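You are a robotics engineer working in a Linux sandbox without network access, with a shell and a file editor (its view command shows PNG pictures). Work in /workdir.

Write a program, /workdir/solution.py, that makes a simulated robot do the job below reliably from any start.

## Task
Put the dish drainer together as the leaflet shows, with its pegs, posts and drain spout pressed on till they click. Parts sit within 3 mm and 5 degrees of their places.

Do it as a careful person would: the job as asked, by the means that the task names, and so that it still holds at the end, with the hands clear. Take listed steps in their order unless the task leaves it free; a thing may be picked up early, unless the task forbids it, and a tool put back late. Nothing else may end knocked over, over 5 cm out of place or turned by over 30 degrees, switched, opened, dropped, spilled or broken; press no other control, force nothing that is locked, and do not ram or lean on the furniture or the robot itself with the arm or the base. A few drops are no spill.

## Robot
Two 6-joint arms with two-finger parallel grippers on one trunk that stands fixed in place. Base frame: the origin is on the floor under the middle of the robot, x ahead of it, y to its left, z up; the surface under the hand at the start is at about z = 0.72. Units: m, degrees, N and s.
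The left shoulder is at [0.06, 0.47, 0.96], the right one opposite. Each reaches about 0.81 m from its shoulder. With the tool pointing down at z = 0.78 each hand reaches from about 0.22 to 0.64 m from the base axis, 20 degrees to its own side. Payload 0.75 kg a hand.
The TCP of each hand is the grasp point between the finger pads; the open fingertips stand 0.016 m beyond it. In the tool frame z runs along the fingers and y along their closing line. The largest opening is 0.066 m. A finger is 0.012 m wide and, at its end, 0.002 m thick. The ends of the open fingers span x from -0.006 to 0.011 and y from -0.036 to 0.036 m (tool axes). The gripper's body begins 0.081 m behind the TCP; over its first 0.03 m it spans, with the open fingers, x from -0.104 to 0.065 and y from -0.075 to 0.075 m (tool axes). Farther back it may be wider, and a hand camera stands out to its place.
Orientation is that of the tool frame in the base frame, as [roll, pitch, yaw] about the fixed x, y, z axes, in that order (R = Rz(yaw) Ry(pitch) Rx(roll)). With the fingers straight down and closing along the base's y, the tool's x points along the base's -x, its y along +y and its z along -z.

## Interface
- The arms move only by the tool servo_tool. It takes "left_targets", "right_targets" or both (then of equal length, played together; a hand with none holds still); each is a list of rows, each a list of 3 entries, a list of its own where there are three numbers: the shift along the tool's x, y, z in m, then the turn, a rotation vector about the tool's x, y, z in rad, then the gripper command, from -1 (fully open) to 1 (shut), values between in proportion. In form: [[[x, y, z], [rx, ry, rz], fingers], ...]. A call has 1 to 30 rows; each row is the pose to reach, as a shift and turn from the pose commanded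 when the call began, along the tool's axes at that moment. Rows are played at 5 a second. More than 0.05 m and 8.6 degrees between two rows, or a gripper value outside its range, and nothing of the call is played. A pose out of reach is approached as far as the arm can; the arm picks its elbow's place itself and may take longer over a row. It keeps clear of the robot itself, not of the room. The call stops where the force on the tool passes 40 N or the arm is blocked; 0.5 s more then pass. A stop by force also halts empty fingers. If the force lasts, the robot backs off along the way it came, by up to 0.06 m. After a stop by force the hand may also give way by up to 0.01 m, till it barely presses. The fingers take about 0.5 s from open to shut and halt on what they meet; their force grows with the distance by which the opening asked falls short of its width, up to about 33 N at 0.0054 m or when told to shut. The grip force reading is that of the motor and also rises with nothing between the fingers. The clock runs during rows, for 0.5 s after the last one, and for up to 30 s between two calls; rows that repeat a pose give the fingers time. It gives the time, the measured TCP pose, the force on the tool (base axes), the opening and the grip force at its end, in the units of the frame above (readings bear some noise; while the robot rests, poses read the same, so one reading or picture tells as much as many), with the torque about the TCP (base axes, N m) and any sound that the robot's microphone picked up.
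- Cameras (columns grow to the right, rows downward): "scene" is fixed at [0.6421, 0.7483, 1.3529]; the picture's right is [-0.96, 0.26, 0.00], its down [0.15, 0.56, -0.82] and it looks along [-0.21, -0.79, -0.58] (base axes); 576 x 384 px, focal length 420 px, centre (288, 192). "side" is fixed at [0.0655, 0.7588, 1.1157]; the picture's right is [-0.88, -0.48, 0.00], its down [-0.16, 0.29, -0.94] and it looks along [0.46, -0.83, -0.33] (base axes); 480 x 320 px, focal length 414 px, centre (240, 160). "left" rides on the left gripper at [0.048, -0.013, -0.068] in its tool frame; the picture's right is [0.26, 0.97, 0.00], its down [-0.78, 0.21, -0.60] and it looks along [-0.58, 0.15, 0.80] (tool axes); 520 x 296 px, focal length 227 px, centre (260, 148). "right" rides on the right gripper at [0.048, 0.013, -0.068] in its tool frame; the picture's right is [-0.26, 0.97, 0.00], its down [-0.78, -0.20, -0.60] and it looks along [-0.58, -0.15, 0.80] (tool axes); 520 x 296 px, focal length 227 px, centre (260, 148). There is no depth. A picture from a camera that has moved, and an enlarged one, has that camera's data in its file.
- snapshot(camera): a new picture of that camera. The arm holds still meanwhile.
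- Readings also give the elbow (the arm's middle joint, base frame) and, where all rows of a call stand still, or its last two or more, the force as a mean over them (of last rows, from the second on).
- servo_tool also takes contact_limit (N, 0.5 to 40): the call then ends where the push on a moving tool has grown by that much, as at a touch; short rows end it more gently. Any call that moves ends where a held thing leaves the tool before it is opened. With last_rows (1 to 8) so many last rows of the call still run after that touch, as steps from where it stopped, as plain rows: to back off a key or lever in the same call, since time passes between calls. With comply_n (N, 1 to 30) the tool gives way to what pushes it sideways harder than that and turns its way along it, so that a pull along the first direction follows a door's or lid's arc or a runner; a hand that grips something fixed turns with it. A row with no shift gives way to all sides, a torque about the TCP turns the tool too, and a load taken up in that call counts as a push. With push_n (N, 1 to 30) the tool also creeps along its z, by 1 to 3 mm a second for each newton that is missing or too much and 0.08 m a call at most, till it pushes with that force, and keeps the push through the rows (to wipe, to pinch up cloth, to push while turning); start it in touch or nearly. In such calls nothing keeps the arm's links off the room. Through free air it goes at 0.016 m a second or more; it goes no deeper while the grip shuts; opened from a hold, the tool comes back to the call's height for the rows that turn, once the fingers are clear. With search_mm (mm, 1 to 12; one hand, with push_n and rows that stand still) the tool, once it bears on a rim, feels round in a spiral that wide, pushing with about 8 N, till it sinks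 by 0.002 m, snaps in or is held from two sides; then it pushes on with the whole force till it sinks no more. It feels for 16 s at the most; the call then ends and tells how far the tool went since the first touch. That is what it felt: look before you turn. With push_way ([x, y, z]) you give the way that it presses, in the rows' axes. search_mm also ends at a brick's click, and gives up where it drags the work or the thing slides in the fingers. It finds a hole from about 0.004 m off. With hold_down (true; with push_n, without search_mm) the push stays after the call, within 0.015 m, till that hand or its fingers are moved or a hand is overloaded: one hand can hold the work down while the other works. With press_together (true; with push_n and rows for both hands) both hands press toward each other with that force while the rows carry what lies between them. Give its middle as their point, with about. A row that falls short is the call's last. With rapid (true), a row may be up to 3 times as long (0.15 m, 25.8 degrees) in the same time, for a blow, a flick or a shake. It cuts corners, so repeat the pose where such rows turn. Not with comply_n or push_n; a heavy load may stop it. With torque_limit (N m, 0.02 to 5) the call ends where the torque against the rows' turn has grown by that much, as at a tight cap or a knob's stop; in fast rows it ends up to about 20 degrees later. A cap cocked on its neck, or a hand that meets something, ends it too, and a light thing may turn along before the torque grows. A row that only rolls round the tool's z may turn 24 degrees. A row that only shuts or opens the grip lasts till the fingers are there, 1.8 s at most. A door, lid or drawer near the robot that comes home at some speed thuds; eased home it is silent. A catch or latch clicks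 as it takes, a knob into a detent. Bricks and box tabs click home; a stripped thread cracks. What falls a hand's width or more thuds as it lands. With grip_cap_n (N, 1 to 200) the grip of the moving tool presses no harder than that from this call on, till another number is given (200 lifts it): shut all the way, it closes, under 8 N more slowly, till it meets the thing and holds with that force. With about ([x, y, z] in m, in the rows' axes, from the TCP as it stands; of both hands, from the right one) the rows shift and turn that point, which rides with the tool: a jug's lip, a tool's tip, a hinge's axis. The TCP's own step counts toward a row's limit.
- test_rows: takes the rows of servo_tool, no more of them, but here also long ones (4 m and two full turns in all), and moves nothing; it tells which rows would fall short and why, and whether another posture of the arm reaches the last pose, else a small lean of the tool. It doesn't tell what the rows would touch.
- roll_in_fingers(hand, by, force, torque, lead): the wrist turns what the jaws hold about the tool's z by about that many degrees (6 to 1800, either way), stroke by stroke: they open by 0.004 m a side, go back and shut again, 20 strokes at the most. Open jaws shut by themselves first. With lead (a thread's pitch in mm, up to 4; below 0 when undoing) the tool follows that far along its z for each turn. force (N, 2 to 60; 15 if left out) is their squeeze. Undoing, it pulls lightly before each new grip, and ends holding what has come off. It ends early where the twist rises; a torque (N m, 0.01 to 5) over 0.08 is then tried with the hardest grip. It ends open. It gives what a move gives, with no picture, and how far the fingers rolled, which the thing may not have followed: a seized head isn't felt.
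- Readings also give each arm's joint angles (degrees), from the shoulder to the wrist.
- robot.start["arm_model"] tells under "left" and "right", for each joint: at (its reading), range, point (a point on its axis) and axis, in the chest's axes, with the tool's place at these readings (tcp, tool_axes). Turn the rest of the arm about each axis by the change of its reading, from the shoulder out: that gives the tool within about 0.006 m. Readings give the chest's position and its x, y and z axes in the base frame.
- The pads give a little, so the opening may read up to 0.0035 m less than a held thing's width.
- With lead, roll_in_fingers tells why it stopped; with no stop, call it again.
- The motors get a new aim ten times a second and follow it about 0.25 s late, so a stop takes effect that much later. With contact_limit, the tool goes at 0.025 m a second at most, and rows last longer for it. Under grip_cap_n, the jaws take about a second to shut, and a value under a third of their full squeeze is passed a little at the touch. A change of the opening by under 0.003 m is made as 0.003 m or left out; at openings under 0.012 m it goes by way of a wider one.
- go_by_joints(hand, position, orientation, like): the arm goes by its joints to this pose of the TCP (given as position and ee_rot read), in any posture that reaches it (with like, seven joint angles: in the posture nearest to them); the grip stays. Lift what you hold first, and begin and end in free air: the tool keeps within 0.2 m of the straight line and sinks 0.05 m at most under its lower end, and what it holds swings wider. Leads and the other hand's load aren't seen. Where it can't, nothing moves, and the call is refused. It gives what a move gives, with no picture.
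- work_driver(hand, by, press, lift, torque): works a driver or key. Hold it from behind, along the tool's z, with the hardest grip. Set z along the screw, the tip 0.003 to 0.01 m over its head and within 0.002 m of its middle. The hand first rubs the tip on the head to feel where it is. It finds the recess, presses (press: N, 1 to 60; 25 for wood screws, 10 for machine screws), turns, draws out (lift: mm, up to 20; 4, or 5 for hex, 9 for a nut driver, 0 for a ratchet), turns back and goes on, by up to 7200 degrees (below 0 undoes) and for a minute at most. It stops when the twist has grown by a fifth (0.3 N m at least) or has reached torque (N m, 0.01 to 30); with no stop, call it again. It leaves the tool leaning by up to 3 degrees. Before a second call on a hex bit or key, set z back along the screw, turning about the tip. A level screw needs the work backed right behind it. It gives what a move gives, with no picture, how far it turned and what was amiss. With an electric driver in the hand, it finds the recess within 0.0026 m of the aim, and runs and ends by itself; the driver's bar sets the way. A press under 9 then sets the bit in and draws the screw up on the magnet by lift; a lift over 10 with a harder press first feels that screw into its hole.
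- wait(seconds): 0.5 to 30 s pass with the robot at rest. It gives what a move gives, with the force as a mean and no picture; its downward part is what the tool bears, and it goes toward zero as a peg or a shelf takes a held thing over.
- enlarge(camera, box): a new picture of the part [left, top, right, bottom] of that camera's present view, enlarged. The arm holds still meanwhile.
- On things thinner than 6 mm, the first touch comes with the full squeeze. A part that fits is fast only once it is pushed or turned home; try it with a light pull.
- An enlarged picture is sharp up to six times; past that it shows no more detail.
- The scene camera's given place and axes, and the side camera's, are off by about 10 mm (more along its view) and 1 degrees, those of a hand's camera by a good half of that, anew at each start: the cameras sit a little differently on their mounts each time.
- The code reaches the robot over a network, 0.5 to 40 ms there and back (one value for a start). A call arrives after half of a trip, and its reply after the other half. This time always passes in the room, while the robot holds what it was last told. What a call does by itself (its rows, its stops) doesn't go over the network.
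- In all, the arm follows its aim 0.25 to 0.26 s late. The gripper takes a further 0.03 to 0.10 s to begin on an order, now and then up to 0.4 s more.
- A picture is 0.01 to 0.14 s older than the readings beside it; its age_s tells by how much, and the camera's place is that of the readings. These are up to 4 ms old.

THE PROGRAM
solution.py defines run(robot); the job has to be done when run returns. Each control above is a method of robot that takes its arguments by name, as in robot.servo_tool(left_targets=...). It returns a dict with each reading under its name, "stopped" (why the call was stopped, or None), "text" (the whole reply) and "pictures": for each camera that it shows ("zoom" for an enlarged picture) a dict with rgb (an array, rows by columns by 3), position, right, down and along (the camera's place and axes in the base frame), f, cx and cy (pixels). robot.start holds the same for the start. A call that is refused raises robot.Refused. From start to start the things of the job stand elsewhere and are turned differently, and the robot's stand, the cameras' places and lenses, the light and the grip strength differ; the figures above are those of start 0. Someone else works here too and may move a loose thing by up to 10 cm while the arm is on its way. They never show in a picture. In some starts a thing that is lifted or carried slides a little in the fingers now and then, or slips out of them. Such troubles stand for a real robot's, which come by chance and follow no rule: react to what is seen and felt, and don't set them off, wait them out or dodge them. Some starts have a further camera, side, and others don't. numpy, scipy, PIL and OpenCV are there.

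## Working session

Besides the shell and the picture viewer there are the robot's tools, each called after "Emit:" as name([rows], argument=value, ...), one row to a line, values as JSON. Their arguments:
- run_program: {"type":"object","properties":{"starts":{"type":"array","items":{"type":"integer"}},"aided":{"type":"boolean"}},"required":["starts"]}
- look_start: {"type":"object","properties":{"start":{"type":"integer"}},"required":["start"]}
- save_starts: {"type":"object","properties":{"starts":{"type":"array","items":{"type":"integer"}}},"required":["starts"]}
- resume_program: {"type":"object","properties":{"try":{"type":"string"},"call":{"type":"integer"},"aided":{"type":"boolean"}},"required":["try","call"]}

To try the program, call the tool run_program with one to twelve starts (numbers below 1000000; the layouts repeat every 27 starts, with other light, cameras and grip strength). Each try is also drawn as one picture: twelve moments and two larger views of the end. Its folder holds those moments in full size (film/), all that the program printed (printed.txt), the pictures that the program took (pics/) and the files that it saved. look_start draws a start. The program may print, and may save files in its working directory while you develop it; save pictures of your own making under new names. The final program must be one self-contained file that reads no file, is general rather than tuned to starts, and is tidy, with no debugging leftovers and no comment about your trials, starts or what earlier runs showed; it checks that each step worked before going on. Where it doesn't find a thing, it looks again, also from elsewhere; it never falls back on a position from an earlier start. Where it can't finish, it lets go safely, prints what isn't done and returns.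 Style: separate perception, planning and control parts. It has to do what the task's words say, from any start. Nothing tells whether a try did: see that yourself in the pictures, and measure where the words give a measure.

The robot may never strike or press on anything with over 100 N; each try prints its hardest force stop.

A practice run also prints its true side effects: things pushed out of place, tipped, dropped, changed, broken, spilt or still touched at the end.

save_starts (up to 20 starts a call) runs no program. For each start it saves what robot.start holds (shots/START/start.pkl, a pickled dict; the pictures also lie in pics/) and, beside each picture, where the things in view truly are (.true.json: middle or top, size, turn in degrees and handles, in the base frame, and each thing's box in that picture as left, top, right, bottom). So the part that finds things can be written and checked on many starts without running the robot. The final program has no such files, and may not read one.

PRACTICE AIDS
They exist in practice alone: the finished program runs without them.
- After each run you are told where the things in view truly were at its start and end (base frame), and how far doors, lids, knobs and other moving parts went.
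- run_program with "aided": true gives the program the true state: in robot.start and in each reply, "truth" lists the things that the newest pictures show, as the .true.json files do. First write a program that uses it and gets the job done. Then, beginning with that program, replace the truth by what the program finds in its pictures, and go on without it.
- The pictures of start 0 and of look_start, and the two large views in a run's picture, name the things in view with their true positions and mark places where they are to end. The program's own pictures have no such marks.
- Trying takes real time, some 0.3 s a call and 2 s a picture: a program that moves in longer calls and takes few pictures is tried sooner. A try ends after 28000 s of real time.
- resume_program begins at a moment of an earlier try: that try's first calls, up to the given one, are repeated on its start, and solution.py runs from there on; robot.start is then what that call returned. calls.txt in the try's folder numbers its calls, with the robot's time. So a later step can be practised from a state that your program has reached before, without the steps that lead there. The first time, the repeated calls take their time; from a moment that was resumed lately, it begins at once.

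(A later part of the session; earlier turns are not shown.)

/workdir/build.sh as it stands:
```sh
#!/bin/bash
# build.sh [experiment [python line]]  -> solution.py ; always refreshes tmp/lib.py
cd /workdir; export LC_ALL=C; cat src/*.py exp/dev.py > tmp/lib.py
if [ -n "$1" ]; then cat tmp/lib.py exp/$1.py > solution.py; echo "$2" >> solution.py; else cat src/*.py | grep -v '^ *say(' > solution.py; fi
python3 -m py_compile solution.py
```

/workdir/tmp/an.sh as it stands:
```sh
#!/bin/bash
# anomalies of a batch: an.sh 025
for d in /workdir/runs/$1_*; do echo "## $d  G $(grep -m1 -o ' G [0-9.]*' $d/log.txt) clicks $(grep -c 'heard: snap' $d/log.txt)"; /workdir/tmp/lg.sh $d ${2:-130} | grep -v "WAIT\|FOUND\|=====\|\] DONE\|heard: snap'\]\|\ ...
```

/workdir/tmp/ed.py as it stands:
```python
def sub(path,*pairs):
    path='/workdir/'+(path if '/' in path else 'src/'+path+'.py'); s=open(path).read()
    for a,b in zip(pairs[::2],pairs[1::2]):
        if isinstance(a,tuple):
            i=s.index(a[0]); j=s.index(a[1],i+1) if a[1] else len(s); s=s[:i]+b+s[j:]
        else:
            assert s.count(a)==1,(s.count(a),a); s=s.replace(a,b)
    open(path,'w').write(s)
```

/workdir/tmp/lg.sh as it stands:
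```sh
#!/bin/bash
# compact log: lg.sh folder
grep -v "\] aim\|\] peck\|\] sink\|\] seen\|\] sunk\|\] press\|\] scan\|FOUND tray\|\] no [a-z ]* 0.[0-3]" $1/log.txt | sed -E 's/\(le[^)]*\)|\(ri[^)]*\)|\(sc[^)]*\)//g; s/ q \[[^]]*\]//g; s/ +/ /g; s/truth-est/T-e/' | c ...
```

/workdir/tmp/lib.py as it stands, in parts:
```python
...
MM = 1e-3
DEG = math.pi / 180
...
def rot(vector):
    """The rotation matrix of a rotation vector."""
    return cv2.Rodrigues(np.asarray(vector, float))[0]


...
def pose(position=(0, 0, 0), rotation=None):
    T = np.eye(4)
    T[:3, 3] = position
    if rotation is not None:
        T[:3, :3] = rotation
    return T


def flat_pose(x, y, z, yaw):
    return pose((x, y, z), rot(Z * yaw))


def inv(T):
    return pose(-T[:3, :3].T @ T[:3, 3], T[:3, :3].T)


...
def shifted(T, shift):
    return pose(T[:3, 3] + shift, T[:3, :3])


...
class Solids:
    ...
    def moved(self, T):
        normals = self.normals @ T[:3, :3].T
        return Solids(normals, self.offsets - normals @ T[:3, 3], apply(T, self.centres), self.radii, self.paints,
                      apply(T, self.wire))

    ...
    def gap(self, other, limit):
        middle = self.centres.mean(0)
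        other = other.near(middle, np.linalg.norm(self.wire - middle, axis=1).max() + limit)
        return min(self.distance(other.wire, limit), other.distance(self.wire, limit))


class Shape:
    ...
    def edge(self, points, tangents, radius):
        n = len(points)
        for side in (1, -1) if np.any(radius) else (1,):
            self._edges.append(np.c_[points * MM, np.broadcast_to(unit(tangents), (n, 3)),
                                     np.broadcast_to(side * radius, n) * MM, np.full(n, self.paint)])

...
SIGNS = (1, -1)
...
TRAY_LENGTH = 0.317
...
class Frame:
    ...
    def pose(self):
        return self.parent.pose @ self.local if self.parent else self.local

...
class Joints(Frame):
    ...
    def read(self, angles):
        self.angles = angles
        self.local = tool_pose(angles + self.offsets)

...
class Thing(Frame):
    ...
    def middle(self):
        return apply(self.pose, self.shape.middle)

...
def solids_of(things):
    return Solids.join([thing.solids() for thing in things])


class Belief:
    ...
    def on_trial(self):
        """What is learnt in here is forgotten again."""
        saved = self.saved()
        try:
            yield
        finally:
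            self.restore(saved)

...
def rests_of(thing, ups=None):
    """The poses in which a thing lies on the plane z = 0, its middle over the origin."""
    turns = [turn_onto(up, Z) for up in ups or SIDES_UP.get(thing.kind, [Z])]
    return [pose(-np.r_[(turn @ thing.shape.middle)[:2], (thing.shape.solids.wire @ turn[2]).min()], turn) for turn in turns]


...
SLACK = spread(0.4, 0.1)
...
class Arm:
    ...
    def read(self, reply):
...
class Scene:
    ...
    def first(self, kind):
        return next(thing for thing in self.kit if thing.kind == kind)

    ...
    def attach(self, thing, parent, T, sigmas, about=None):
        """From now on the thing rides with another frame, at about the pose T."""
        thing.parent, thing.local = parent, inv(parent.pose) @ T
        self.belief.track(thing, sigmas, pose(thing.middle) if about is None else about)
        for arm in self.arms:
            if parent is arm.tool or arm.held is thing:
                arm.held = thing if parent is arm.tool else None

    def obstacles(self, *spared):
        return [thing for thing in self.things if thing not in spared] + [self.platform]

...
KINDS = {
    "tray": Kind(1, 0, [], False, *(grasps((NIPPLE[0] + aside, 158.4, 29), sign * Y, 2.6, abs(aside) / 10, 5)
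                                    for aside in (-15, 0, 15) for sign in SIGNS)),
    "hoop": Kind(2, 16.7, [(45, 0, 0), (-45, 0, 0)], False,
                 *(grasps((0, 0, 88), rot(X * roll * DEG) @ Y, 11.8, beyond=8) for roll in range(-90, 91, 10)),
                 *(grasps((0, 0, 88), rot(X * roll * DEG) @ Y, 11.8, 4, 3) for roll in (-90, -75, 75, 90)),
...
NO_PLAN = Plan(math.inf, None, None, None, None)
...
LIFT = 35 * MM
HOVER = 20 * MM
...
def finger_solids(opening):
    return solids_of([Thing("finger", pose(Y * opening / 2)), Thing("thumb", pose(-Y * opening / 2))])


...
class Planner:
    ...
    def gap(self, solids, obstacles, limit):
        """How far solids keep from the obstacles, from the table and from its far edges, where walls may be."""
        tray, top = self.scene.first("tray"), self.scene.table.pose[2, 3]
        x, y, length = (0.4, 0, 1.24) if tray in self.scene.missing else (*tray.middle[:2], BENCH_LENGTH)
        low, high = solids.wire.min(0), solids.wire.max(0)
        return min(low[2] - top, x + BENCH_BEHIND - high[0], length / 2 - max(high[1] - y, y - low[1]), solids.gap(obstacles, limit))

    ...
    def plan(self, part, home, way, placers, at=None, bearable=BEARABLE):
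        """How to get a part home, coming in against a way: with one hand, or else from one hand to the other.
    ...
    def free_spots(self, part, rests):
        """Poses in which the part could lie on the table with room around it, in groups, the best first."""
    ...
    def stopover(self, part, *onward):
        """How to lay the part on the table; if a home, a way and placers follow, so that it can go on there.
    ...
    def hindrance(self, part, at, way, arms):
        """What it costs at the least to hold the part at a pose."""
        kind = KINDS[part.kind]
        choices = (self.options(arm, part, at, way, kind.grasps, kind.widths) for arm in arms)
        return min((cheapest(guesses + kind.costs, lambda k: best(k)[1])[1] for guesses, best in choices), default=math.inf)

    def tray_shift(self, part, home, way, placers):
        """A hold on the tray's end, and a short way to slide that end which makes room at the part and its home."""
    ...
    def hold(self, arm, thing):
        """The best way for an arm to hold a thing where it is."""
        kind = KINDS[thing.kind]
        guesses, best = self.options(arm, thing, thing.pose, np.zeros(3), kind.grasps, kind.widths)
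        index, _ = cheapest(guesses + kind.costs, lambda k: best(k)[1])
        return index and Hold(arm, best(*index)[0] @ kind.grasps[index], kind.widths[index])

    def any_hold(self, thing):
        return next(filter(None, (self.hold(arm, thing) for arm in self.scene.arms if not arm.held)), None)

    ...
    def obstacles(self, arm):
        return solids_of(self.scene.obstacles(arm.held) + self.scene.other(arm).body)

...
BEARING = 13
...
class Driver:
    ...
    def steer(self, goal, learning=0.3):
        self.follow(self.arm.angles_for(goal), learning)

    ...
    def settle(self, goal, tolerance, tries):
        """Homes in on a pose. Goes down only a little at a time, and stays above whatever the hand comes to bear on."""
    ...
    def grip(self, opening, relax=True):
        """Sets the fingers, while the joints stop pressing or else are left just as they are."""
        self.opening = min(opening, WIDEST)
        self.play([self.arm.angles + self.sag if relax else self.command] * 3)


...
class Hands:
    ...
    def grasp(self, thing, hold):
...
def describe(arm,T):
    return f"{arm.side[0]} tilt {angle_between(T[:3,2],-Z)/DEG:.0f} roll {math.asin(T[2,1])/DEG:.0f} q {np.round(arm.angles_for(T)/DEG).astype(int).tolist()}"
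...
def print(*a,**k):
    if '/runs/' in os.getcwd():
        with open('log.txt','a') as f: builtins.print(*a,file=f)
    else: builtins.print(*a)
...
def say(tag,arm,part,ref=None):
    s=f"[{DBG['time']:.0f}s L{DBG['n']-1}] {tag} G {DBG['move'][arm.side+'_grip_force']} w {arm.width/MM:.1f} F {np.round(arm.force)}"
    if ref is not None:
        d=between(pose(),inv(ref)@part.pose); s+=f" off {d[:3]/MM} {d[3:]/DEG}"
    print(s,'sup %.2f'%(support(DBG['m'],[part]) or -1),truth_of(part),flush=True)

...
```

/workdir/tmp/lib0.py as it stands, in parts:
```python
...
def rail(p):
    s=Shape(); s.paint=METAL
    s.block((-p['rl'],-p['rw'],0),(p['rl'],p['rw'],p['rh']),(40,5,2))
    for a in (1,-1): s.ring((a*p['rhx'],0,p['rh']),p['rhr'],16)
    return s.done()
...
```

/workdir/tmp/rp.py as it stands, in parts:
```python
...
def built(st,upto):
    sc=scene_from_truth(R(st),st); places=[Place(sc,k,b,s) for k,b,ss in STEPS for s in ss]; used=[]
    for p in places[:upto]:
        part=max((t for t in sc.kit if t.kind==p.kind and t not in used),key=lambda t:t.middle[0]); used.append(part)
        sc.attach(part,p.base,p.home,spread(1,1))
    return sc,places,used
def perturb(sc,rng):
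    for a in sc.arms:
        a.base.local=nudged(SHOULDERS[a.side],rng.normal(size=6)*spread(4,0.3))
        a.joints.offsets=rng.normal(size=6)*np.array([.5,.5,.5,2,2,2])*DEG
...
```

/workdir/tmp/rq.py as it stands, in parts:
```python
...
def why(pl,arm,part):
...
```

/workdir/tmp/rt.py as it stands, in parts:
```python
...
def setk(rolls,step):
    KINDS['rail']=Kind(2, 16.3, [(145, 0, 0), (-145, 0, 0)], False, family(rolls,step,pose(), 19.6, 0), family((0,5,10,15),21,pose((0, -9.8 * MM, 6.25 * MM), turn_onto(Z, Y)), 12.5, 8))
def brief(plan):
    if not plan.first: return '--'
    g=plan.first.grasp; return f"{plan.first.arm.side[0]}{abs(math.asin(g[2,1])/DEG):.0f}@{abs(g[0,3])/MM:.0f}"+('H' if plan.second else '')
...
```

```bash
cd /workdir/tmp && cat > ru.py <<'E'
from rt import *
from rq import why
setk((0,5,10,14,17,20),10.5)
st=8
sc,places,used=built(st,15); pl=Planner(sc); rail=max((t for t in sc.kit if t.kind=='rail' and t not in used),key=lambda t:t.middle[0])
for t in sc.things:
    if t.parent is sc.table: print(t.kind,np.round(t.middle/MM),round(math.atan2(t.pose[1,0],t.pose[0,0])/DEG))
goal=places[15].home,Z*(KINDS['rail'].mouth+HOVER),sc.arms
for a in sc.arms: why(pl,a,rail)
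tray=sc.first('tray'); hold=pl.any_hold(tray); print('hold',hold and describe(hold.arm,tray.pose@hold.grasp))
family=sc.family(tray)
for bearing in range(0,360,45):
    step = rot(Z * bearing * DEG) @ X * 28 * MM
    move = tray.pose @ flat_pose(step[0] / 2, step[1], 0, -step[0] / TRAY_LENGTH) @ inv(tray.pose)
    with sc.belief.on_trial():
        sc.attach(tray, sc.table, move @ tray.pose, SLACK)
        g=solids_of(family).gap(solids_of(sc.obstacles(*family)), 10 * MM); plan=pl.plan(rail,move@goal[0],*goal[1:]) if g>5*MM else NO_PLAN
        print(bearing,round(g/MM),plan.cost,brief(plan),flush=True)
E
time python3 ru.py
```

```text
tray [390. -59. 744.] 0
leaflet [701.  40. 852.] 0
peg board [ 460. -370.  730.] 0
hoop board [440. 232. 732.] 0
divider stand [300. 280. 732.] 0
rail [ 229. -109.  726.] -91
     l tilt 17 roll -17 q [-62, 48, 81, -17, 61, 39] [ 4.  6. -1.  4.  8. -0.]
     l tilt 17 roll -17 q [-62, 49, 78, -17, 62, 38] [ 4.  6. -1.  4.  8. -0.]
     r tilt 17 roll -17 q [64, 55, 66, 17, 67, 148] [ 4.  6. -1.  4.  8. -0.]
     r tilt 17 roll -17 q [64, 53, 70, 17, 66, 146] [ 4.  6. -1.  4.  8. -0.]
hold l tilt 0 roll 0 q [-52, 39, 93, 0, 49, 128]
0 10 8.91875528686131 l20@58
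45 10 10.163787424372911 l20@79
90 10 inf --
135 10 inf --
180 10 inf --
225 10 inf --
270 10 inf --
315 10 9.205123578467592 l20@48
real	1m58.939s
user	1m54.214s
sys	0m0.232s
```

View /workdir/shots/8/pics/000_scene.png

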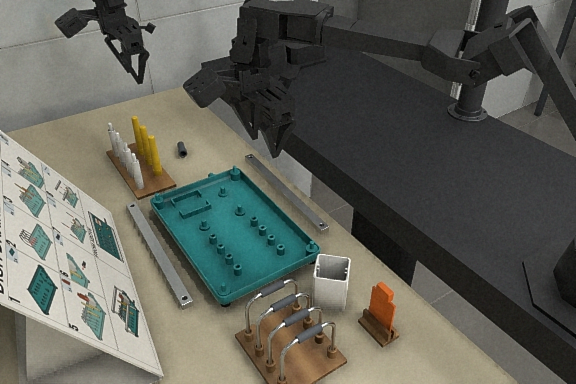

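```bash
cd /workdir && cat tmp/pl.py; python3 tmp/pl.py 055_start2438 1453 1467; echo; python3 tmp/pl.py 055_start2512 1503 1514; echo; python3 tmp/pl.py 055_start2482 1488 1499
```

```text
import sys; sys.path.insert(0,'/workdir/tmp')
from lib import *
np.set_printoptions(precision=1,suppress=True,linewidth=200)
for p in pickle.load(open(f'/workdir/runs/{sys.argv[1]}/plays.pkl','rb')):
    if float(sys.argv[2])<p['t']<float(sys.argv[3]):
        S=SHOULDERS[p['side']]
        print(p['side'][0],p['t'],p['held'],len(p['c']),np.degrees(p['c'][-1]),np.degrees(p['q']),(S@tool_pose(p['q']))[:3,3]/MM,p['F'])
r 1453.1 None 5 [ 32.5  28.4 131.8  48.2  40.6  82.7] [ 32.2  28.2 131.9  47.6  40.6  83.4] [ 233.3 -247.2  741.5] [ 1.8 -2.5  7.6]
r 1453.8 None 1 [ 32.3  28.6 132.1  48.5  40.9  82.3] [ 31.9  28.4 132.   48.3  40.8  82.2] [ 233.2 -247.3  741.5] [ 2.1 -1.4  7.8]
r 1454.5 None 1 [ 32.6  28.7 132.   48.3  40.8  82.6] [ 31.9  28.4 132.   48.4  40.8  82.3] [ 233.3 -247.3  741.5] [ 1.5 -2.3 10.1]
r 1455.3 None 1 [ 32.7  28.7 132.   48.2  40.7  82.6] [ 31.9  28.4 132.   48.4  40.8  82.4] [ 233.3 -247.3  741.5] [ 1.6 -2.8 10.3]
r 1456.0 None 1 [ 32.9  28.8 132.   48.1  40.7  82.7] [ 31.9  28.4 132.   48.3  40.8  82.5] [ 233.3 -247.4  741.5] [ 0.4 -4.6 12.5]
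r 1456.8 None 1 [ 33.   28.9 132.   48.   40.7  82.6] [ 31.9  28.4 132.   48.3  40.7  82.4] [ 233.3 -247.4  741.4] [ 2.6 -3.9 12.9]
r 1457.9 None 3 [ 33.   28.9 132.   48.   40.7  82.6] [ 32.2  28.6 132.   48.1  40.6  82.4] [ 232.  -247.7  740.1] [ 2.8 -3.5  9.5]
r 1458.6 None 1 [ 33.1  29.5 131.6  48.5  40.5  82. ] [ 32.1  28.7 131.9  48.1  40.6  82.3] [ 232.3 -247.7  739.9] [ 1.2 -7.5 18.8]
r 1459.8 None 1 [ 33.2  27.  132.1  48.1  40.9  82.7] [ 33.1  28.3 132.   48.   40.7  82.6] [ 228.9 -244.5  741.7] [ 3.7  1.6 -5.8]
r 1460.9 None 1 [ 32.4  29.1 132.   48.2  40.9  82.6] [ 32.7  28.8 132.1  48.6  40.9  82.3] [ 228.3 -245.5  739.8] [-0.3  1.2 11.4]
r 1462.0 None 1 [ 32.2  27.1 131.9  47.9  40.7  82.8] [ 32.3  28.4 132.1  48.1  40.7  82.3] [ 231.3 -246.8  741.3] [ 2.3  3.5 -5. ]
r 1463.4 None 3 [ 32.2  27.1 131.9  47.9  40.7  82.8] [ 32.2  28.1 132.1  48.1  40.9  82.3] [ 232.1 -246.6  742.8] [0.1 0.9 0.9]
r 1464.1 rail 1 [ 32.5  25.6 132.3  47.2  41.5  83.6] [ 32.2  27.  132.4  47.4  41.2  83. ] [ 232.3 -246.9  747.6] [ 3.8  3.2 -6.5]
r 1464.8 rail 1 [ 32.5  24.7 132.1  46.4  42.2  84.7] [ 32.2  26.  132.3  46.5  42.1  84.5] [ 232.3 -246.7  752.8] [ 1.6 -0.4 -6.3]
r 1465.6 rail 1 [ 32.5  23.7 132.5  45.7  42.8  85.6] [ 32.2  25.  132.5  46.1  42.5  85.1] [ 232.7 -246.4  757.8] [ 3.8  2.5 -7. ]
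r 1466.3 rail 1 [ 32.6  22.7 132.5  45.   43.5  86.6] [ 32.3  24.  132.5  45.2  43.   86. ] [ 232.9 -246.1  762.5] [ 3.   1.2 -5.7]

l 1503.9 None 5 [-23.8  26.8 139.2 -67.   37.2 128.9] [-23.3  26.6 140.  -66.8  37.  128.9] [243.7 270.4 743.7] [-5.3  8.3 15. ]
l 1504.7 None 1 [-24.   25.8 139.  -66.3  37.6 128. ] [-23.8  26.5 139.8 -66.6  37.3 128.5] [242.7 268.  744.5] [-2.   1.3 -1.3]
l 1505.5 None 1 [-23.8  26.3 138.9 -66.2  37.4 127.9] [-23.9  26.6 139.7 -66.5  37.  128.4] [243.8 267.9 743.9] [-3.8  1.9  2.3]
l 1506.8 None 3 [-23.8  26.3 138.9 -66.2  37.4 127.9] [-23.9  26.6 139.6 -66.2  37.  128.1] [243.8 268.2 743.8] [-2.7  2.   0.7]
l 1507.6 None 1 [-23.7  27.3 138.7 -67.1  37.2 129.1] [-23.8  26.9 139.6 -66.8  37.1 128.8] [244.1 267.9 742.7] [-4.   6.9 16.3]
l 1508.7 None 1 [-23.9  25.5 138.7 -66.5  37.5 128.1] [-24.   26.5 139.5 -66.6  37.1 128.3] [244.8 266.4 744.6] [-1.2  2.5 -4. ]
l 1509.8 None 1 [-23.6  27.  138.9 -66.4  37.4 128.6] [-24.   26.9 139.5 -66.3  37.1 128.2] [243.4 267.4 742.8] [-3.9  2.2  5.9]
l 1510.6 None 1 [-23.5  25.6 139.1 -66.7  37.4 128.7] [-24.   26.6 139.5 -66.6  36.9 128.4] [245.6 266.8 744.1] [ 0.2 -0.7 -4.7]
l 1511.9 None 3 [-23.5  25.6 139.1 -66.7  37.4 128.7] [-23.9  26.5 139.4 -66.6  37.  128.5] [246.1 266.8 744.5] [-0.8 -1.1  0.3]
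l 1512.6 rail 1 [-23.7  24.3 139.4 -65.4  37.8 126.7] [-23.9  25.4 139.5 -65.9  37.  127.7] [248.2 266.5 748.9] [ 4.9 -2.5 -5.7]
l 1513.4 rail 1 [-23.8  23.1 139.6 -64.   38.3 125.1] [-23.9  24.4 139.6 -64.   37.8 125.4] [246.7 266.8 753.7] [ 2.1 -1.7 -6.3]

l 1488.6 None 5 [ -48.8   31.2  117.7  -34.5   39.1 -114.5] [ -48.6   31.3  117.9  -33.9   39.2 -115.2] [238.1 160.9 741. ] [0.5 2.  5.4]
l 1489.4 None 1 [ -48.7   31.2  118.   -34.7   39.  -114.2] [ -48.5   31.4  117.9  -34.4   39.3 -114.3] [238.3 161.1 740.9] [1.  0.9 6.7]
l 1490.1 None 1 [ -48.9   31.   118.2  -34.8   38.9 -114.4] [ -48.5   31.3  118.1  -34.6   39.  -114.3] [238.3 161.  740.8] [ 4.6 -1.3  5.7]
l 1490.8 None 1 [ -49.    31.2  118.3  -34.7   39.  -114.5] [ -48.4   31.3  118.1  -34.7   38.9 -114.3] [238.3 161.1 740.8] [ 2.7 -1.8  6.6]
l 1491.6 None 1 [ -49.    31.2  118.3  -34.6   39.2 -114.5] [ -48.5   31.3  118.2  -34.8   38.9 -114.2] [238.2 161.  740.8] [ 4.7 -2.4  6.3]
l 1492.3 None 1 [ -49.1   31.3  118.4  -34.5   39.2 -114.6] [ -48.5   31.3  118.2  -34.7   38.9 -114.4] [238.1 161.  740.9] [ 4.5 -0.7  4.6]
l 1493.6 None 3 [ -49.1   31.3  118.4  -34.5   39.2 -114.6] [ -48.8   31.4  118.3  -34.5   39.  -114.4] [234.7 161.9 739.5] [ 1.9 -1.3  5.5]
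l 1494.4 None 1 [ -48.7   31.7  117.8  -34.9   38.7 -114. ] [ -48.8   31.4  118.4  -34.5   39.  -114.4] [234.9 162.  739.5] [-3.2  4.4  8.8]
l 1495.1 None 1 [ -48.6   31.9  117.7  -35.    38.7 -113.9] [ -48.8   31.5  118.3  -34.5   39.  -114.4] [235.1 162.  739.4] [-3.3  5.2 11.1]
l 1495.8 None 1 [ -48.6   32.   117.8  -35.    38.6 -113.9] [ -48.7   31.5  118.2  -34.6   39.1 -114.2] [235.5 162.  739.2] [-3.5  5.2 13.5]
l 1496.5 None 1 [ -48.6   30.6  118.4  -34.6   38.8 -114.5] [ -48.6   31.5  118.4  -34.9   39.  -114.1] [235.2 162.1 739.4] [ 2.4 -4.   0. ]
l 1497.9 None 3 [ -48.6   30.6  118.4  -34.6   38.8 -114.5] [ -48.6   31.4  118.3  -34.9   39.1 -114. ] [235.4 161.8 739.8] [ 1.7 -1.9  1.1]
l 1498.6 rail 1 [ -48.8   29.7  118.5  -34.5   39.7 -114.9] [ -48.6   30.8  118.8  -34.7   39.2 -114.3] [234.5 163.4 742.4] [ 3.8 -3.9 -6.2]
```

```bash
cd /workdir/tmp && python3 - <<'E'
from ed import sub
sub('j_parts','''    """Across the rail anywhere along it, also askew, with the fingertips just clear of what it lies on."""
    for along, roll, tilt in itertools.product(range(-147, 148, 21), range(-25, 26, 5), range(-60, 61, 10)):
''','''    """Across the rail anywhere along it, with the fingertips just clear of what it lies on.
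    Also askew, as long as the upper fingertip stays below its top edge."""
    rolls = (0, *(sign * roll for roll in (5, 10, 14, 17, 20) for sign in SIGNS))
    for along, roll, tilt in itertools.product(range(-147, 148, 21), rolls, range(-60, 61, 10)):
''')
sub('n_skill',('        height = finger_solids(hold.width).moved(tool)','        say(f"stoop'),'''        arm, driver = hold.arm, self.drivers[hold.arm]
        height = finger_solids(hold.width).moved(tool).wire[:, 2].min() - self.scene.table.pose[2, 3]
        driver.grip(hold.width + 5 * MM, relax=False)
        driver.settle(shifted(tool, -Z * min(height + 1 * MM, 5 * MM)), 1 * MM, tries=4)
        if arm.force[2] < BEARING / 2:  # It may have touched down and backed off again.
            driver.steer(shifted(arm.tool.pose, -Z * 2 * MM), 0)
''')
E
cd .. && ./build.sh main "MAXT=8" && cd tmp && cat > rv.py <<'E'
from rt import *
idx=int(sys.argv[3])
for st in eval(sys.argv[1]):
    rng=np.random.default_rng(1); out=[]; t0=time.time()
    for k in range(int(sys.argv[2])):
        sc,places,used=built(st,idx); pl=Planner(sc); rail=max((t for t in sc.kit if t.kind=='rail' and t not in used),key=lambda t:t.middle[0])
        if k:
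            perturb(sc,rng); d=rng.normal(size=3)*(3.3,3.3,3.3)*MM
            sc.table.local=shifted(sc.table.local,d)
            for a in sc.arms: a.base.local=shifted(a.base.local,d*0.7)
        res=''; tray=sc.first('tray')
        for n in range(5):
            goal=places[idx].home,Z*(KINDS['rail'].mouth+HOVER),sc.arms
            plan=pl.plan(rail,*goal)
            if plan.first: res+=brief(plan); break
            if pl.stopover(rail,*goal).first: res+='STOPOVER'; break
            if sh:=pl.tray_shift(rail,*goal):
                step=tray.pose[:3,:3].T@sh[1]; res+='drag%s,'%np.round(step[:2]/MM).astype(int).tolist()
                sc.attach(tray,sc.table,tray.pose@flat_pose(step[0]/2,step[1],0,-step[0]/TRAY_LENGTH),SLACK)
            else: pl.caution*=.6; res+='c,'
        print(st,k,res,f'{time.time()-t0:.0f}s',flush=True); t0=time.time()
E
(timeout 560 python3 rv.py "[8]" 8 15 > rv8.txt 2>&1 &) ; timeout 540 python3 rv.py "[25,1]" 6 15; timeout 10 sleep 5; cat rv8.txt
```

```text
25 0 l20@71 8s
25 1 c,c,l20@126 202s
25 2 l20@90 9s
25 3 l20@90 8s
25 4 l17@90 8s
25 5 l20@90 8s
1 0 l14@152 10s
1 1 l17@149 8s
1 2 l14@149 9s
1 3 l14@149 9s
1 4 l14@152 9s
1 5 l17@152 9s
```

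```bash
cd /workdir/tmp && cat rv8.txt; cat > rw.py <<'E'
from rt import *
sc,places,used=built(8,15); pl=Planner(sc); rail=max((t for t in sc.kit if t.kind=='rail' and t not in used),key=lambda t:t.middle[0])
goal=places[15].home,Z*(KINDS['rail'].mouth+HOVER),sc.arms
t0=time.time(); print(brief(pl.plan(rail,*goal)),time.time()-t0,flush=True)
t0=time.time(); h=pl.any_hold(rail); print(h and (describe(h.arm,rail.pose@h.grasp),h.grasp[:3,3]/MM),time.time()-t0,flush=True)
t0=time.time(); print(pl.hindrance(rail,rail.pose,Z*LIFT,sc.arms),time.time()-t0,flush=True)
t0=time.time(); print(pl.tray_shift(rail,*goal)[1],time.time()-t0,flush=True)
for g in pl.free_spots(rail,rests_of(rail)[:2]):
    t0=time.time(); print(len(g),g and np.round(g[0][:3,3]/MM),[brief(pl.plan(rail,T,Z*LIFT,sc.arms)) for T in g[:2]],time.time()-t0,flush=True)
E
timeout 500 python3 rw.py
```

```text
-- 9.18480896949768
None 2.179856777191162
inf 2.349268674850464
[ 0.02 -0.02  0.  ] 84.6662986278534
2 [ 300. -350.  720.] ['--', '--'] 10.410148859024048
2 [ 295. -353.  730.] ['--', '--'] 6.522304058074951
4 [ 320. -450.  720.] ['--', '--'] 10.028877973556519
4 [ 314. -450.  730.] ['--', '--'] 6.765244007110596
0 [] [] 7.152557373046875e-06
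0 [] [] 5.7220458984375e-06
0 [] [] 4.0531158447265625e-06
0 [] [] 7.867813110351562e-06
0 [] [] 5.245208740234375e-06
0 [] [] 4.0531158447265625e-06
2 [ 600. -370.  720.] ['--', '--'] 9.042943239212036
6 [ 595. -367.  730.] ['--', '--'] 5.367238998413086
```

```bash
cd /workdir/tmp && cat > rx.py <<'E'
from rt import *
if sys.argv[1]!='0': setk(*eval(sys.argv[1]))
sc,places,used=built(8,15); pl=Planner(sc); rail=max((t for t in sc.kit if t.kind=='rail' and t not in used),key=lambda t:t.middle[0])
goal=places[15].home,Z*(KINDS['rail'].mouth+HOVER),sc.arms; tray=sc.first('tray')
for bearing in (0,45,315):
    step = rot(Z * bearing * DEG) @ X * 28 * MM
    move = tray.pose @ flat_pose(step[0] / 2, step[1], 0, -step[0] / TRAY_LENGTH) @ inv(tray.pose)
    with sc.belief.on_trial():
        sc.attach(tray, sc.table, move @ tray.pose, SLACK); t0=time.time()
        plan=pl.plan(rail,move@goal[0],*goal[1:])
        print(bearing,plan.cost,brief(plan),pl.hindrance(rail,rail.pose,Z*LIFT,sc.arms),pl.hindrance(rail,move@goal[0],*goal[1:]),time.time()-t0,flush=True)
E
python3 rx.py 0 > rx0.txt & python3 rx.py "((0,5,10,14,17,20),10.5)"; wait; cat rx0.txt; ps aux | grep rv.py
```

```text
0 8.91875528686131 l20@58 9.276088935794114 0.0 14.523500442504883
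45 10.163787424372911 l20@79 10.200527453153812 0.0 16.62831139564514
315 9.205123578467592 l20@48 9.02682714627445 0.0 14.671053647994995
0 9.295319556403577 l20@63 9.377176729197725 0.0 9.839946031570435
45 10.450150623558093 l20@84 10.366906604204551 0.0 9.3709876537323
315 9.205123578467592 l20@48 9.005413918220386 0.0 9.080856561660767
agent     8153  0.0  0.0   4320  2680 ?        S    17:53   0:00 grep rv.py
```

```bash
cd /workdir/tmp && cat > ry.py <<'E'
import faulthandler; faulthandler.dump_traceback_later(200)
exec(open('rv.py').read())
E
timeout 420 python3 ry.py "[8]" 3 15
```

```text
Timeout (0:03:20)!
Thread 0x00007fdf280a4780 (most recent call first):
  File "/workdir/tmp/lib.py", line 156 in solve_joints
  File "/workdir/tmp/lib.py", line 1037 in angles_for
  File "/workdir/tmp/lib.py", line 1390 in crowding
  File "/workdir/tmp/lib.py", line 1413 in <lambda>
  File "/workdir/tmp/lib.py", line 1344 in cheapest
  File "/workdir/tmp/lib.py", line 1413 in best
  File "/workdir/tmp/lib.py", line 1433 in <lambda>
  File "/workdir/tmp/lib.py", line 1344 in cheapest
  File "/workdir/tmp/lib.py", line 1433 in single
  File "/workdir/tmp/lib.py", line 1465 in plan
  File "<string>", line 14 in <module>
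  File "/workdir/tmp/ry.py", line 2 in <module>
```

```bash
cd /workdir/tmp && sed -i "s/            plan=pl.plan(rail,\*goal)/            plan=pl.plan(rail,*goal); V and print('  ',n,res,np.round(tray.pose[:3,3]\/MM,1),plan.cost,flush=True)/; s/^idx=int/V=len(sys.argv)>4; idx=int/" rv.py && grep -n "on_trial" -A12 ../src/e_belief.py && grep -n "def saved" -A14 ../src/e_belief.py; timeout 330 python3 rv.py "[8]" 2 15 v
```

```text
120:    def on_trial(self):
121-        """What is learnt in here is forgotten again."""
122-        saved = self.saved()
123-        try:
124-            yield
125-        finally:
126-            self.restore(saved)
127-
128-    def correct(self, step):
129-        for frame in self.frames:
130-            frame.correct(step[frame.slot])
111:    def saved(self):
112-        return self.cov.copy(), [dict(vars(frame)) for frame in self.frames]
113-
114-    def restore(self, saved):
115-        self.cov = saved[0].copy()
116-        for frame, state in zip(self.frames, saved[1]):
117-            vars(frame).update(state)
118-
119-    @contextlib.contextmanager
120-    def on_trial(self):
121-        """What is learnt in here is forgotten again."""
122-        saved = self.saved()
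123-        try:
124-            yield
125-        finally:
```

```bash
cd /workdir/tmp && sed -i 's/default_rng(1)/default_rng(int(os.environ.get("SEED",1)))/' rv.py; (SEED=2 timeout 560 python3 -u rv.py "[8]" 9 15 > rv8.txt 2>&1) & timeout 560 python3 -u rv.py "[8]" 9 15; wait; cat rv8.txt
```

```text
8 0 drag[19, -21],l20@48 94s
8 1 c,c,c,drag[28, -2],l20@150 352s
8 2 drag[28, -2],l20@63 89s
8 0 drag[19, -21],l20@48 92s
8 1 drag[28, -2],l17@108 95s
8 2 drag[19, -21],r20@60 94s
8 3 drag[19, -21],l20@48 88s
8 4 l14@66 3s
8 5 r17@81 6s
8 6 drag[28, -2],l20@69 84s
8 7 r17@81 5s
8 8 r17@81 5s
```

```bash
cd /workdir && tmp/an.sh 055 150 14 | grep -v "stoop\|SLID rail" | head -120
```

```text
## /workdir/runs/055_start2141  G  G 33.3 clicks 9
[63s L1] SEES left True 0.7709287571115111 table 0.7202 base [ 0.36 -0.8 1.03] cam [ 0.46 1.57 -7.74]
[63s L2] SEES right True 0.8363609311329591 table 0.7206 base [ 0.5 0.61 -1.75] cam [-4.78 -2.84 -4.18]
[450s L55] NOT YET hoop [-0.07 -0.95 0.01] [-4.52 0.02 -0.01] 
[882s L130] SLID divider [-0.28 -2.22 -0.58] [-1.63 -0.2 -0.16] confirm
 TEXT ['heard: pop']
[1023s L157] NOT YET spout [-0.96 -0.23 1.52] [-0.84 -1.27 0.28] 
[1023s L160] follow hoop [0.09, 0.67] True
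[1023s L161] follow hoop [0.29, 0.7] True
[1274s L214] follow divider [-1, 0.63] True
[1621s L281] follow rail [0.24, 0.19] False
[1634s L282] follow rail [0.19, 0.08] False
## /workdir/runs/055_start2411  G  G 25.8 clicks 8
[49s L1] SEES left True 0.8337036797728723 table 0.7211 base [-1.27 0.67 1.32] cam [-3.09 1.84 13.14]
[49s L2] SEES right True 0.7924006229592871 table 0.7214 base [ 0.73 0.8 -0.64] cam [-0.94 2.34 -3.77]
[153s L6] no rail 0.49 0.36 0.52 24s
[256s L22] NOT YET hoop [ 0.27 0.81 -0.1 ] [ 4.83 -0.16 -0.06] 
[483s L63] follow hoop [0.34, 0.65] True
[483s L63] NOT YET hoop [-0.17 -0.95 -0.07] [-4.44 0.16 -0.12] 
[1436s L239] follow rail [0.48, 0.56] True
[1448s L240] follow rail [0.05, 0.1] False
Trying again: the rail has slid in the fingers
The drainer is put together.
## /workdir/runs/055_start2438  G  G 31.6 clicks 8
[61s L1] SEES left True 0.7762142226749608 table 0.7208 base [ 0.01 -0.44 0.81] cam [ 2.12 -4.21 -5.84]
[61s L2] SEES right True 0.8375747998087988 table 0.7209 base [-0.61 1.44 -1.34] cam [ 2.29 -3.15 -4.49]
[123s L4] no rail 0.44 0.30 0.23 30s
[307s L25] follow hoop [0.47, 0.68] True
[307s L25] SLID hoop [-0.09 1.12 6.45] [ 0.76 -0.31 0.17] approach
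[414s L47] SLID hoop [0.76 1.71 8.02] [-1.78 -0.64 -0.14] lift
[870s L135] SLID divider [-0.23 -2.48 -0.93] [-1.07 -0.01 0. ] confirm
[876s L136] SLID divider [-0.11 1.82 1.44] [1.35 0.26 0.05] hand_over
[1048s L168] NOT YET hoop [-0.37 0.73 0.14] [ 4.76 -0.01 0.07] 
 TEXT ['heard: thud, thud', 'stopped in row 15 : the held thing left the tool; the commanded pose is now the measured one']
Trying again: stopped in row 15 : the held thing left the tool; the commanded pose is now the measured one
## /workdir/runs/055_start2482  G  G 23.2 clicks 8
 TEXT ["left hand out of reach, approached as far as the arm can: row 11 (row 11: the arm would meet the robot's body; short by 0.008 m and 2.0 degree
[59s L1] SEES left True 0.7622863411212717 table 0.7193 base [ 1.49 -0.97 0.52] cam [ 0.27 0.5 -10.4 ]
[59s L2] SEES right True 0.8078108709215825 table 0.7193 base [-3.27 1.83 -0.24] cam [-2.78 -2.49 -2.4 ]
[139s L5] no rail 0.45 18s
[373s L42] NOT YET hoop [ 0.03 0.74 -0.01] [ 4.6 -0.09 0.1 ] 
[406s L48] NOT YET hoop [ 0.02 0.73 -0.08] [ 4.2 -0.23 0.03] 
[431s L54] NOT YET hoop [-0.11 0.78 -0.13] [ 3.87 -0.09 0.01] 
[746s L125] follow cup [0.16, 0.12] False
Trying again: the cup isn't where it was
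The drainer is put together.
real 3006.423018217087
## /workdir/runs/055_start2490  G  G 26.7 clicks 8
[51s L1] SEES left True 0.8580195002059631 table 0.7218 base [-0.88 1.09 0.64] cam [10.08 -2.24 -3.93]
[51s L2] SEES right True 0.7905642100331991 table 0.7218 base [-0.46 2.1 -1.52] cam [ 2.48 2.24 -4.4 ]
[385s L52] follow hoop [0.23, 0.72] True
[430s L57] NOT YET hoop [-0.11 -0.63 0.01] [-4.12 0.03 -0.04] 
[718s L116] SLID cup [0.05 0.46 2.78] [-4.43 -0.5 -0.1 ] approach
[926s L152] follow hoop [0.28, 0.69] True
[1402s L242] REARRANGE rail [236.04 -5.15 727.69] [-0. -0. 1.] 1.0
[1473s L253] follow tray [0.18, 0.71] True
[1479s L253] NOT YET rail [ 57.48 -77.52 -103.93] [-0.1 0.05 -2.68] 
The drainer is put together.
real 3258.627023935318
## /workdir/runs/055_start2512  G  G 33.1 clicks 8
[57s L1] SEES left True 0.7892173716415856 table 0.7211 base [-7.09 1.81 -0.9 ] cam [0.26 3.65 3.02]
[57s L2] SEES right True 0.8130255597880113 table 0.7215 base [ 1.79 0.45 -0.38] cam [ 3.43 1.07 -9.56]
[282s L29] NOT YET hoop [ 0.17 0.71 -0.1 ] [ 4.94 0.01 -0.03] 
Trying again: the post doesn't go in
The drainer is put together.
real 3144.5147597789764
## /workdir/runs/055_start2549  G  G 32.8 clicks 8
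[66s L1] SEES left True 0.8004247071671112 table 0.7208 base [1. 0.47 0.59] cam [ -1.04 0.43 -10.36]
[66s L2] SEES right True 0.8210395377249112 table 0.7208 base [-2.13 -0.64 -1.08] cam [-4.4 3.21 -2.14]
[240s L17] NOT YET hoop [-0.17 -0.75 0.01] [-4.35 -0. -0.11] 
[1508s L261] follow rail [0.02, 0.08] False
The drainer is put together.
real 3513.021893262863
## /workdir/runs/055_start2591  G  G 25.8 clicks 8
[10s L0] no tray 0.46(si.46 c0.54) 0.46(si.46 c0.55) 0.49(si.49 c0.59) 12s
[53s L1] SEES left True 0.8475437184957698 table 0.7204 base [-1.52 -0.98 -0.3 ] cam [14.77 -0.81 -1.36]
[53s L2] SEES right True 0.8048366274195621 table 0.7207 base [ 1.04 0.69 -0.7 ] cam [-5.7 -7.84 3.25]
[728s L119] SLID divider [-0.35 -4.3 -1.29] [-1.68 -0.27 0.09] confirm
[734s L120] SLID divider [0.03 2.81 2.2 ] [1.67 0.15 0.05] hand_over
[786s L131] REARRANGE spout [ 514.95 -296.69 727.72] [ 0.98 0.18 -0.05] 1.0
[854s L142] NOT YET spout [-12.36 -57.36 59.43] [101.48 -2.21 -2.52] 
[854s L143] REARRANGE spout [ 504.03 -298.3 727.49] [ 0.98 0.18 -0.05] 1.0
[902s L148] NOT YET spout [-13.15 38.03 228.89] [119.71 -1.74 -2.85] 
[960s L159] follow tray [0.42, 0.55] True
[998s L169] follow hoop [0.22, 0.67] True
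## /workdir/runs/055_start2613  G  G 32.8 clicks 8
[50s L1] SEES left True 0.8460139359407812 table 0.7224 base [-1.37 3.99 1.51] cam [ 7.77 -1.17 -5.62]
[50s L2] SEES right True 0.7898107254199986 table 0.7220 base [-1.03 -2.73 -0.07] cam [1.01 7.96 1.81]
[273s L28] NOT YET hoop [-0.03 -0.58 -0.05] [-3.78 -0.07 0.01] 
Trying again: out of the left arm's reach
Trying again: out of the left arm's reach
[878s L149] follow hoop [0.33, 0.72] True
[878s L149] NOT YET hoop [ 0.13 -0.9 -0.1 ] [-4.99 -0.14 0.07] 
Trying again: out of the left arm's reach
Trying again: out of the left arm's reach
[1069s L183] follow divider [0.39, 0.39] True
Trying again: no free way for the left arm
Trying again: no free way for the left arm
Trying again: no free way for the left arm
[1108s L195] REARRANGE spout [ 457.19 -154.7 763.9 ] [ 0.95 0.3 -0.02] 1.0
## /workdir/runs/055_start2623  G  G 32.7 clicks 7
[61s L1] SEES left True 0.7874267854875119 table 0.7213 base [ 1.65 -0.03 1.84] cam [1.75 0.37 1.19]
[61s L2] SEES right True 0.813851473185003 table 0.7206 base [-2.94 -0.16 -0.49] cam [-9.93 0.64 0.9 ]
[244s L19] NOT YET hoop [ 0.05 -0.56 -0.02] [-3.64 0.02 0.01] 
[374s L36] NOT YET hoop [ 0.28 -0.95 0. ] [-5.21 -0.25 -0.07] 
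 TEXT ['stops so far: 1, the hardest at 40 N', 'stopped in row 1 : the force on the tool passed its limit at 40 N (the readings are from after the sto
Letting go of the post in its seat: stopped in row 1 : the force on the tool passed its limit at 40 N (the readings are from after the stop); the comm
 TEXT ['stops so far: 1, the hardest at 40 N']
[1397s L226] NOT YET post [-0.07 -0.16 0.18] [0.13 0.1 0.16] 
[1439s L243] NOT YET post [-0.05 -0.28 0.09] [ 0.08 0.12 -0.09] 
[1634s L297] follow spout [0.49, 0.56] True
The drainer is put together.
real 2888.4880197048187
## /workdir/runs/055_start2655  G  G 31.1 clicks 8
[54s L1] SEES left True 0.7586423736033773 table 0.7201 base [-0.01 4.32 -0.75] cam [-1.9 -4.34 7.32]
[54s L2] SEES right True 0.8293234840198727 table 0.7202 base [-4.61 -0.36 -0.07] cam [0.49 6.14 3.3 ]
[279s L21] follow hoop [0.43, 0.66] True
[279s L21] NOT YET hoop [-0.18 -0.76 -0.17] [-4.22 0.05 0.01] 
[347s L35] follow hoop [0.43, 0.68] True
[347s L35] SLID hoop [0.43 0.63 4.4 ] [ 1.22 0.81 -0.31] approach
```

```bash
cd /workdir && tmp/lg.sh runs/055_start2613 210 | grep -v "WAIT" | sed -n '/\[7[0-9][0-9]s/,/\[13[0-9][0-9]s/p' | head -60
```

```text
[747s L123] DONE cup [-0.35 -0.18 0.04] [-0.03 -0.17 0.21] 
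[788s L131] DONE hoop [-0.08 -0. -0.12] [-2.12 -0. 0.01] 
[799s L135] follow hoop [0.73, 0.76] True
Trying again: out of the left arm's reach
Trying again: out of the left arm's reach
[860s L147] follow hoop [0.69, 0.72] True
[878s L149] follow hoop [0.33, 0.72] True
[878s L149] NOT YET hoop [ 0.13 -0.9 -0.1 ] [-4.99 -0.14 0.07] 
Trying again: out of the left arm's reach
[914s L158] ===== divider 7 l tilt 50 roll -0 at [0, 15, 45] >> l tilt 32 roll 0 | r tilt 48 roll 0 at [0, -1, 85] -> r tilt 30 roll -0
[1030s L172] DONE divider [-1.37 -1.2 0.74] [-0.83 1. -0.21] 
Trying again: out of the left arm's reach
[1069s L183] follow divider [0.39, 0.39] True
[1069s L183] ===== spout 1 r tilt 20 roll 15 at [2, 1, 30] -> r tilt 10 roll 0
Trying again: no free way for the left arm
[1095s L189] ===== spout 0 r tilt 19 roll 16 at [2, 1, 31] -> r tilt 10 roll 0
Trying again: no free way for the left arm
[1102s L192] ===== spout 0 r tilt 19 roll 16 at [2, 1, 31] -> r tilt 10 roll 0
Trying again: no free way for the left arm
[1108s L195] REARRANGE spout [ 457.19 -154.7 763.9 ] [ 0.95 0.3 -0.02] 1.0
[1108s L195] ===== spout 0 r tilt 19 roll 16 at [2, 1, 31] -> r tilt 13 roll 0
[1128s L197] NOT YET spout [-18.63 20.8 130.86] [ 0.96 -3.01 -0.13] 
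[1128s L200] ===== spout 0 r tilt 13 roll -0 at [2, 1, 30] -> r tilt 10 roll 0
Trying again: no free way for the left arm
[1145s L205] ===== spout 0 r tilt 13 roll -0 at [1, 0, 31] -> r tilt 10 roll -0
Trying again: no free way for the left arm
[1151s L207] ===== spout 0 r tilt 13 roll -0 at [1, 0, 31] -> r tilt 10 roll -0
Trying again: no free way for the left arm
[1157s L209] REARRANGE spout [ 424.43 -271.06 766.65] [ 0.01 -1. -0.05] 1.0
[1157s L209] ===== spout 0 r tilt 13 roll 0 at [1, 0, 31] -> r tilt 13 roll -0
[1169s L211] NOT YET spout [-18.13 21.6 130.72] [ 0.88 -4.27 -0.08] 
[1169s L214] ===== spout 0 r tilt 14 roll -0 at [2, 1, 30] -> r tilt 10 roll 0
 TEXT ['heard: snap']
[1263s L233] DONE spout [ 0.33 0.38 -0.13] [0.01 0.17 0.01] 
[1263s L235] ===== post 10 r tilt 40 roll -0 at [-1, 0, 82] >> r tilt 36 roll -4 | l tilt 54 roll 4 at [-2, 0, 23] -> l tilt 50 roll -0
 TEXT ['heard: snap']
[1366s L252] DONE post [0.12 0.09 0.08] [-0. -0.25 -0.47] 
```

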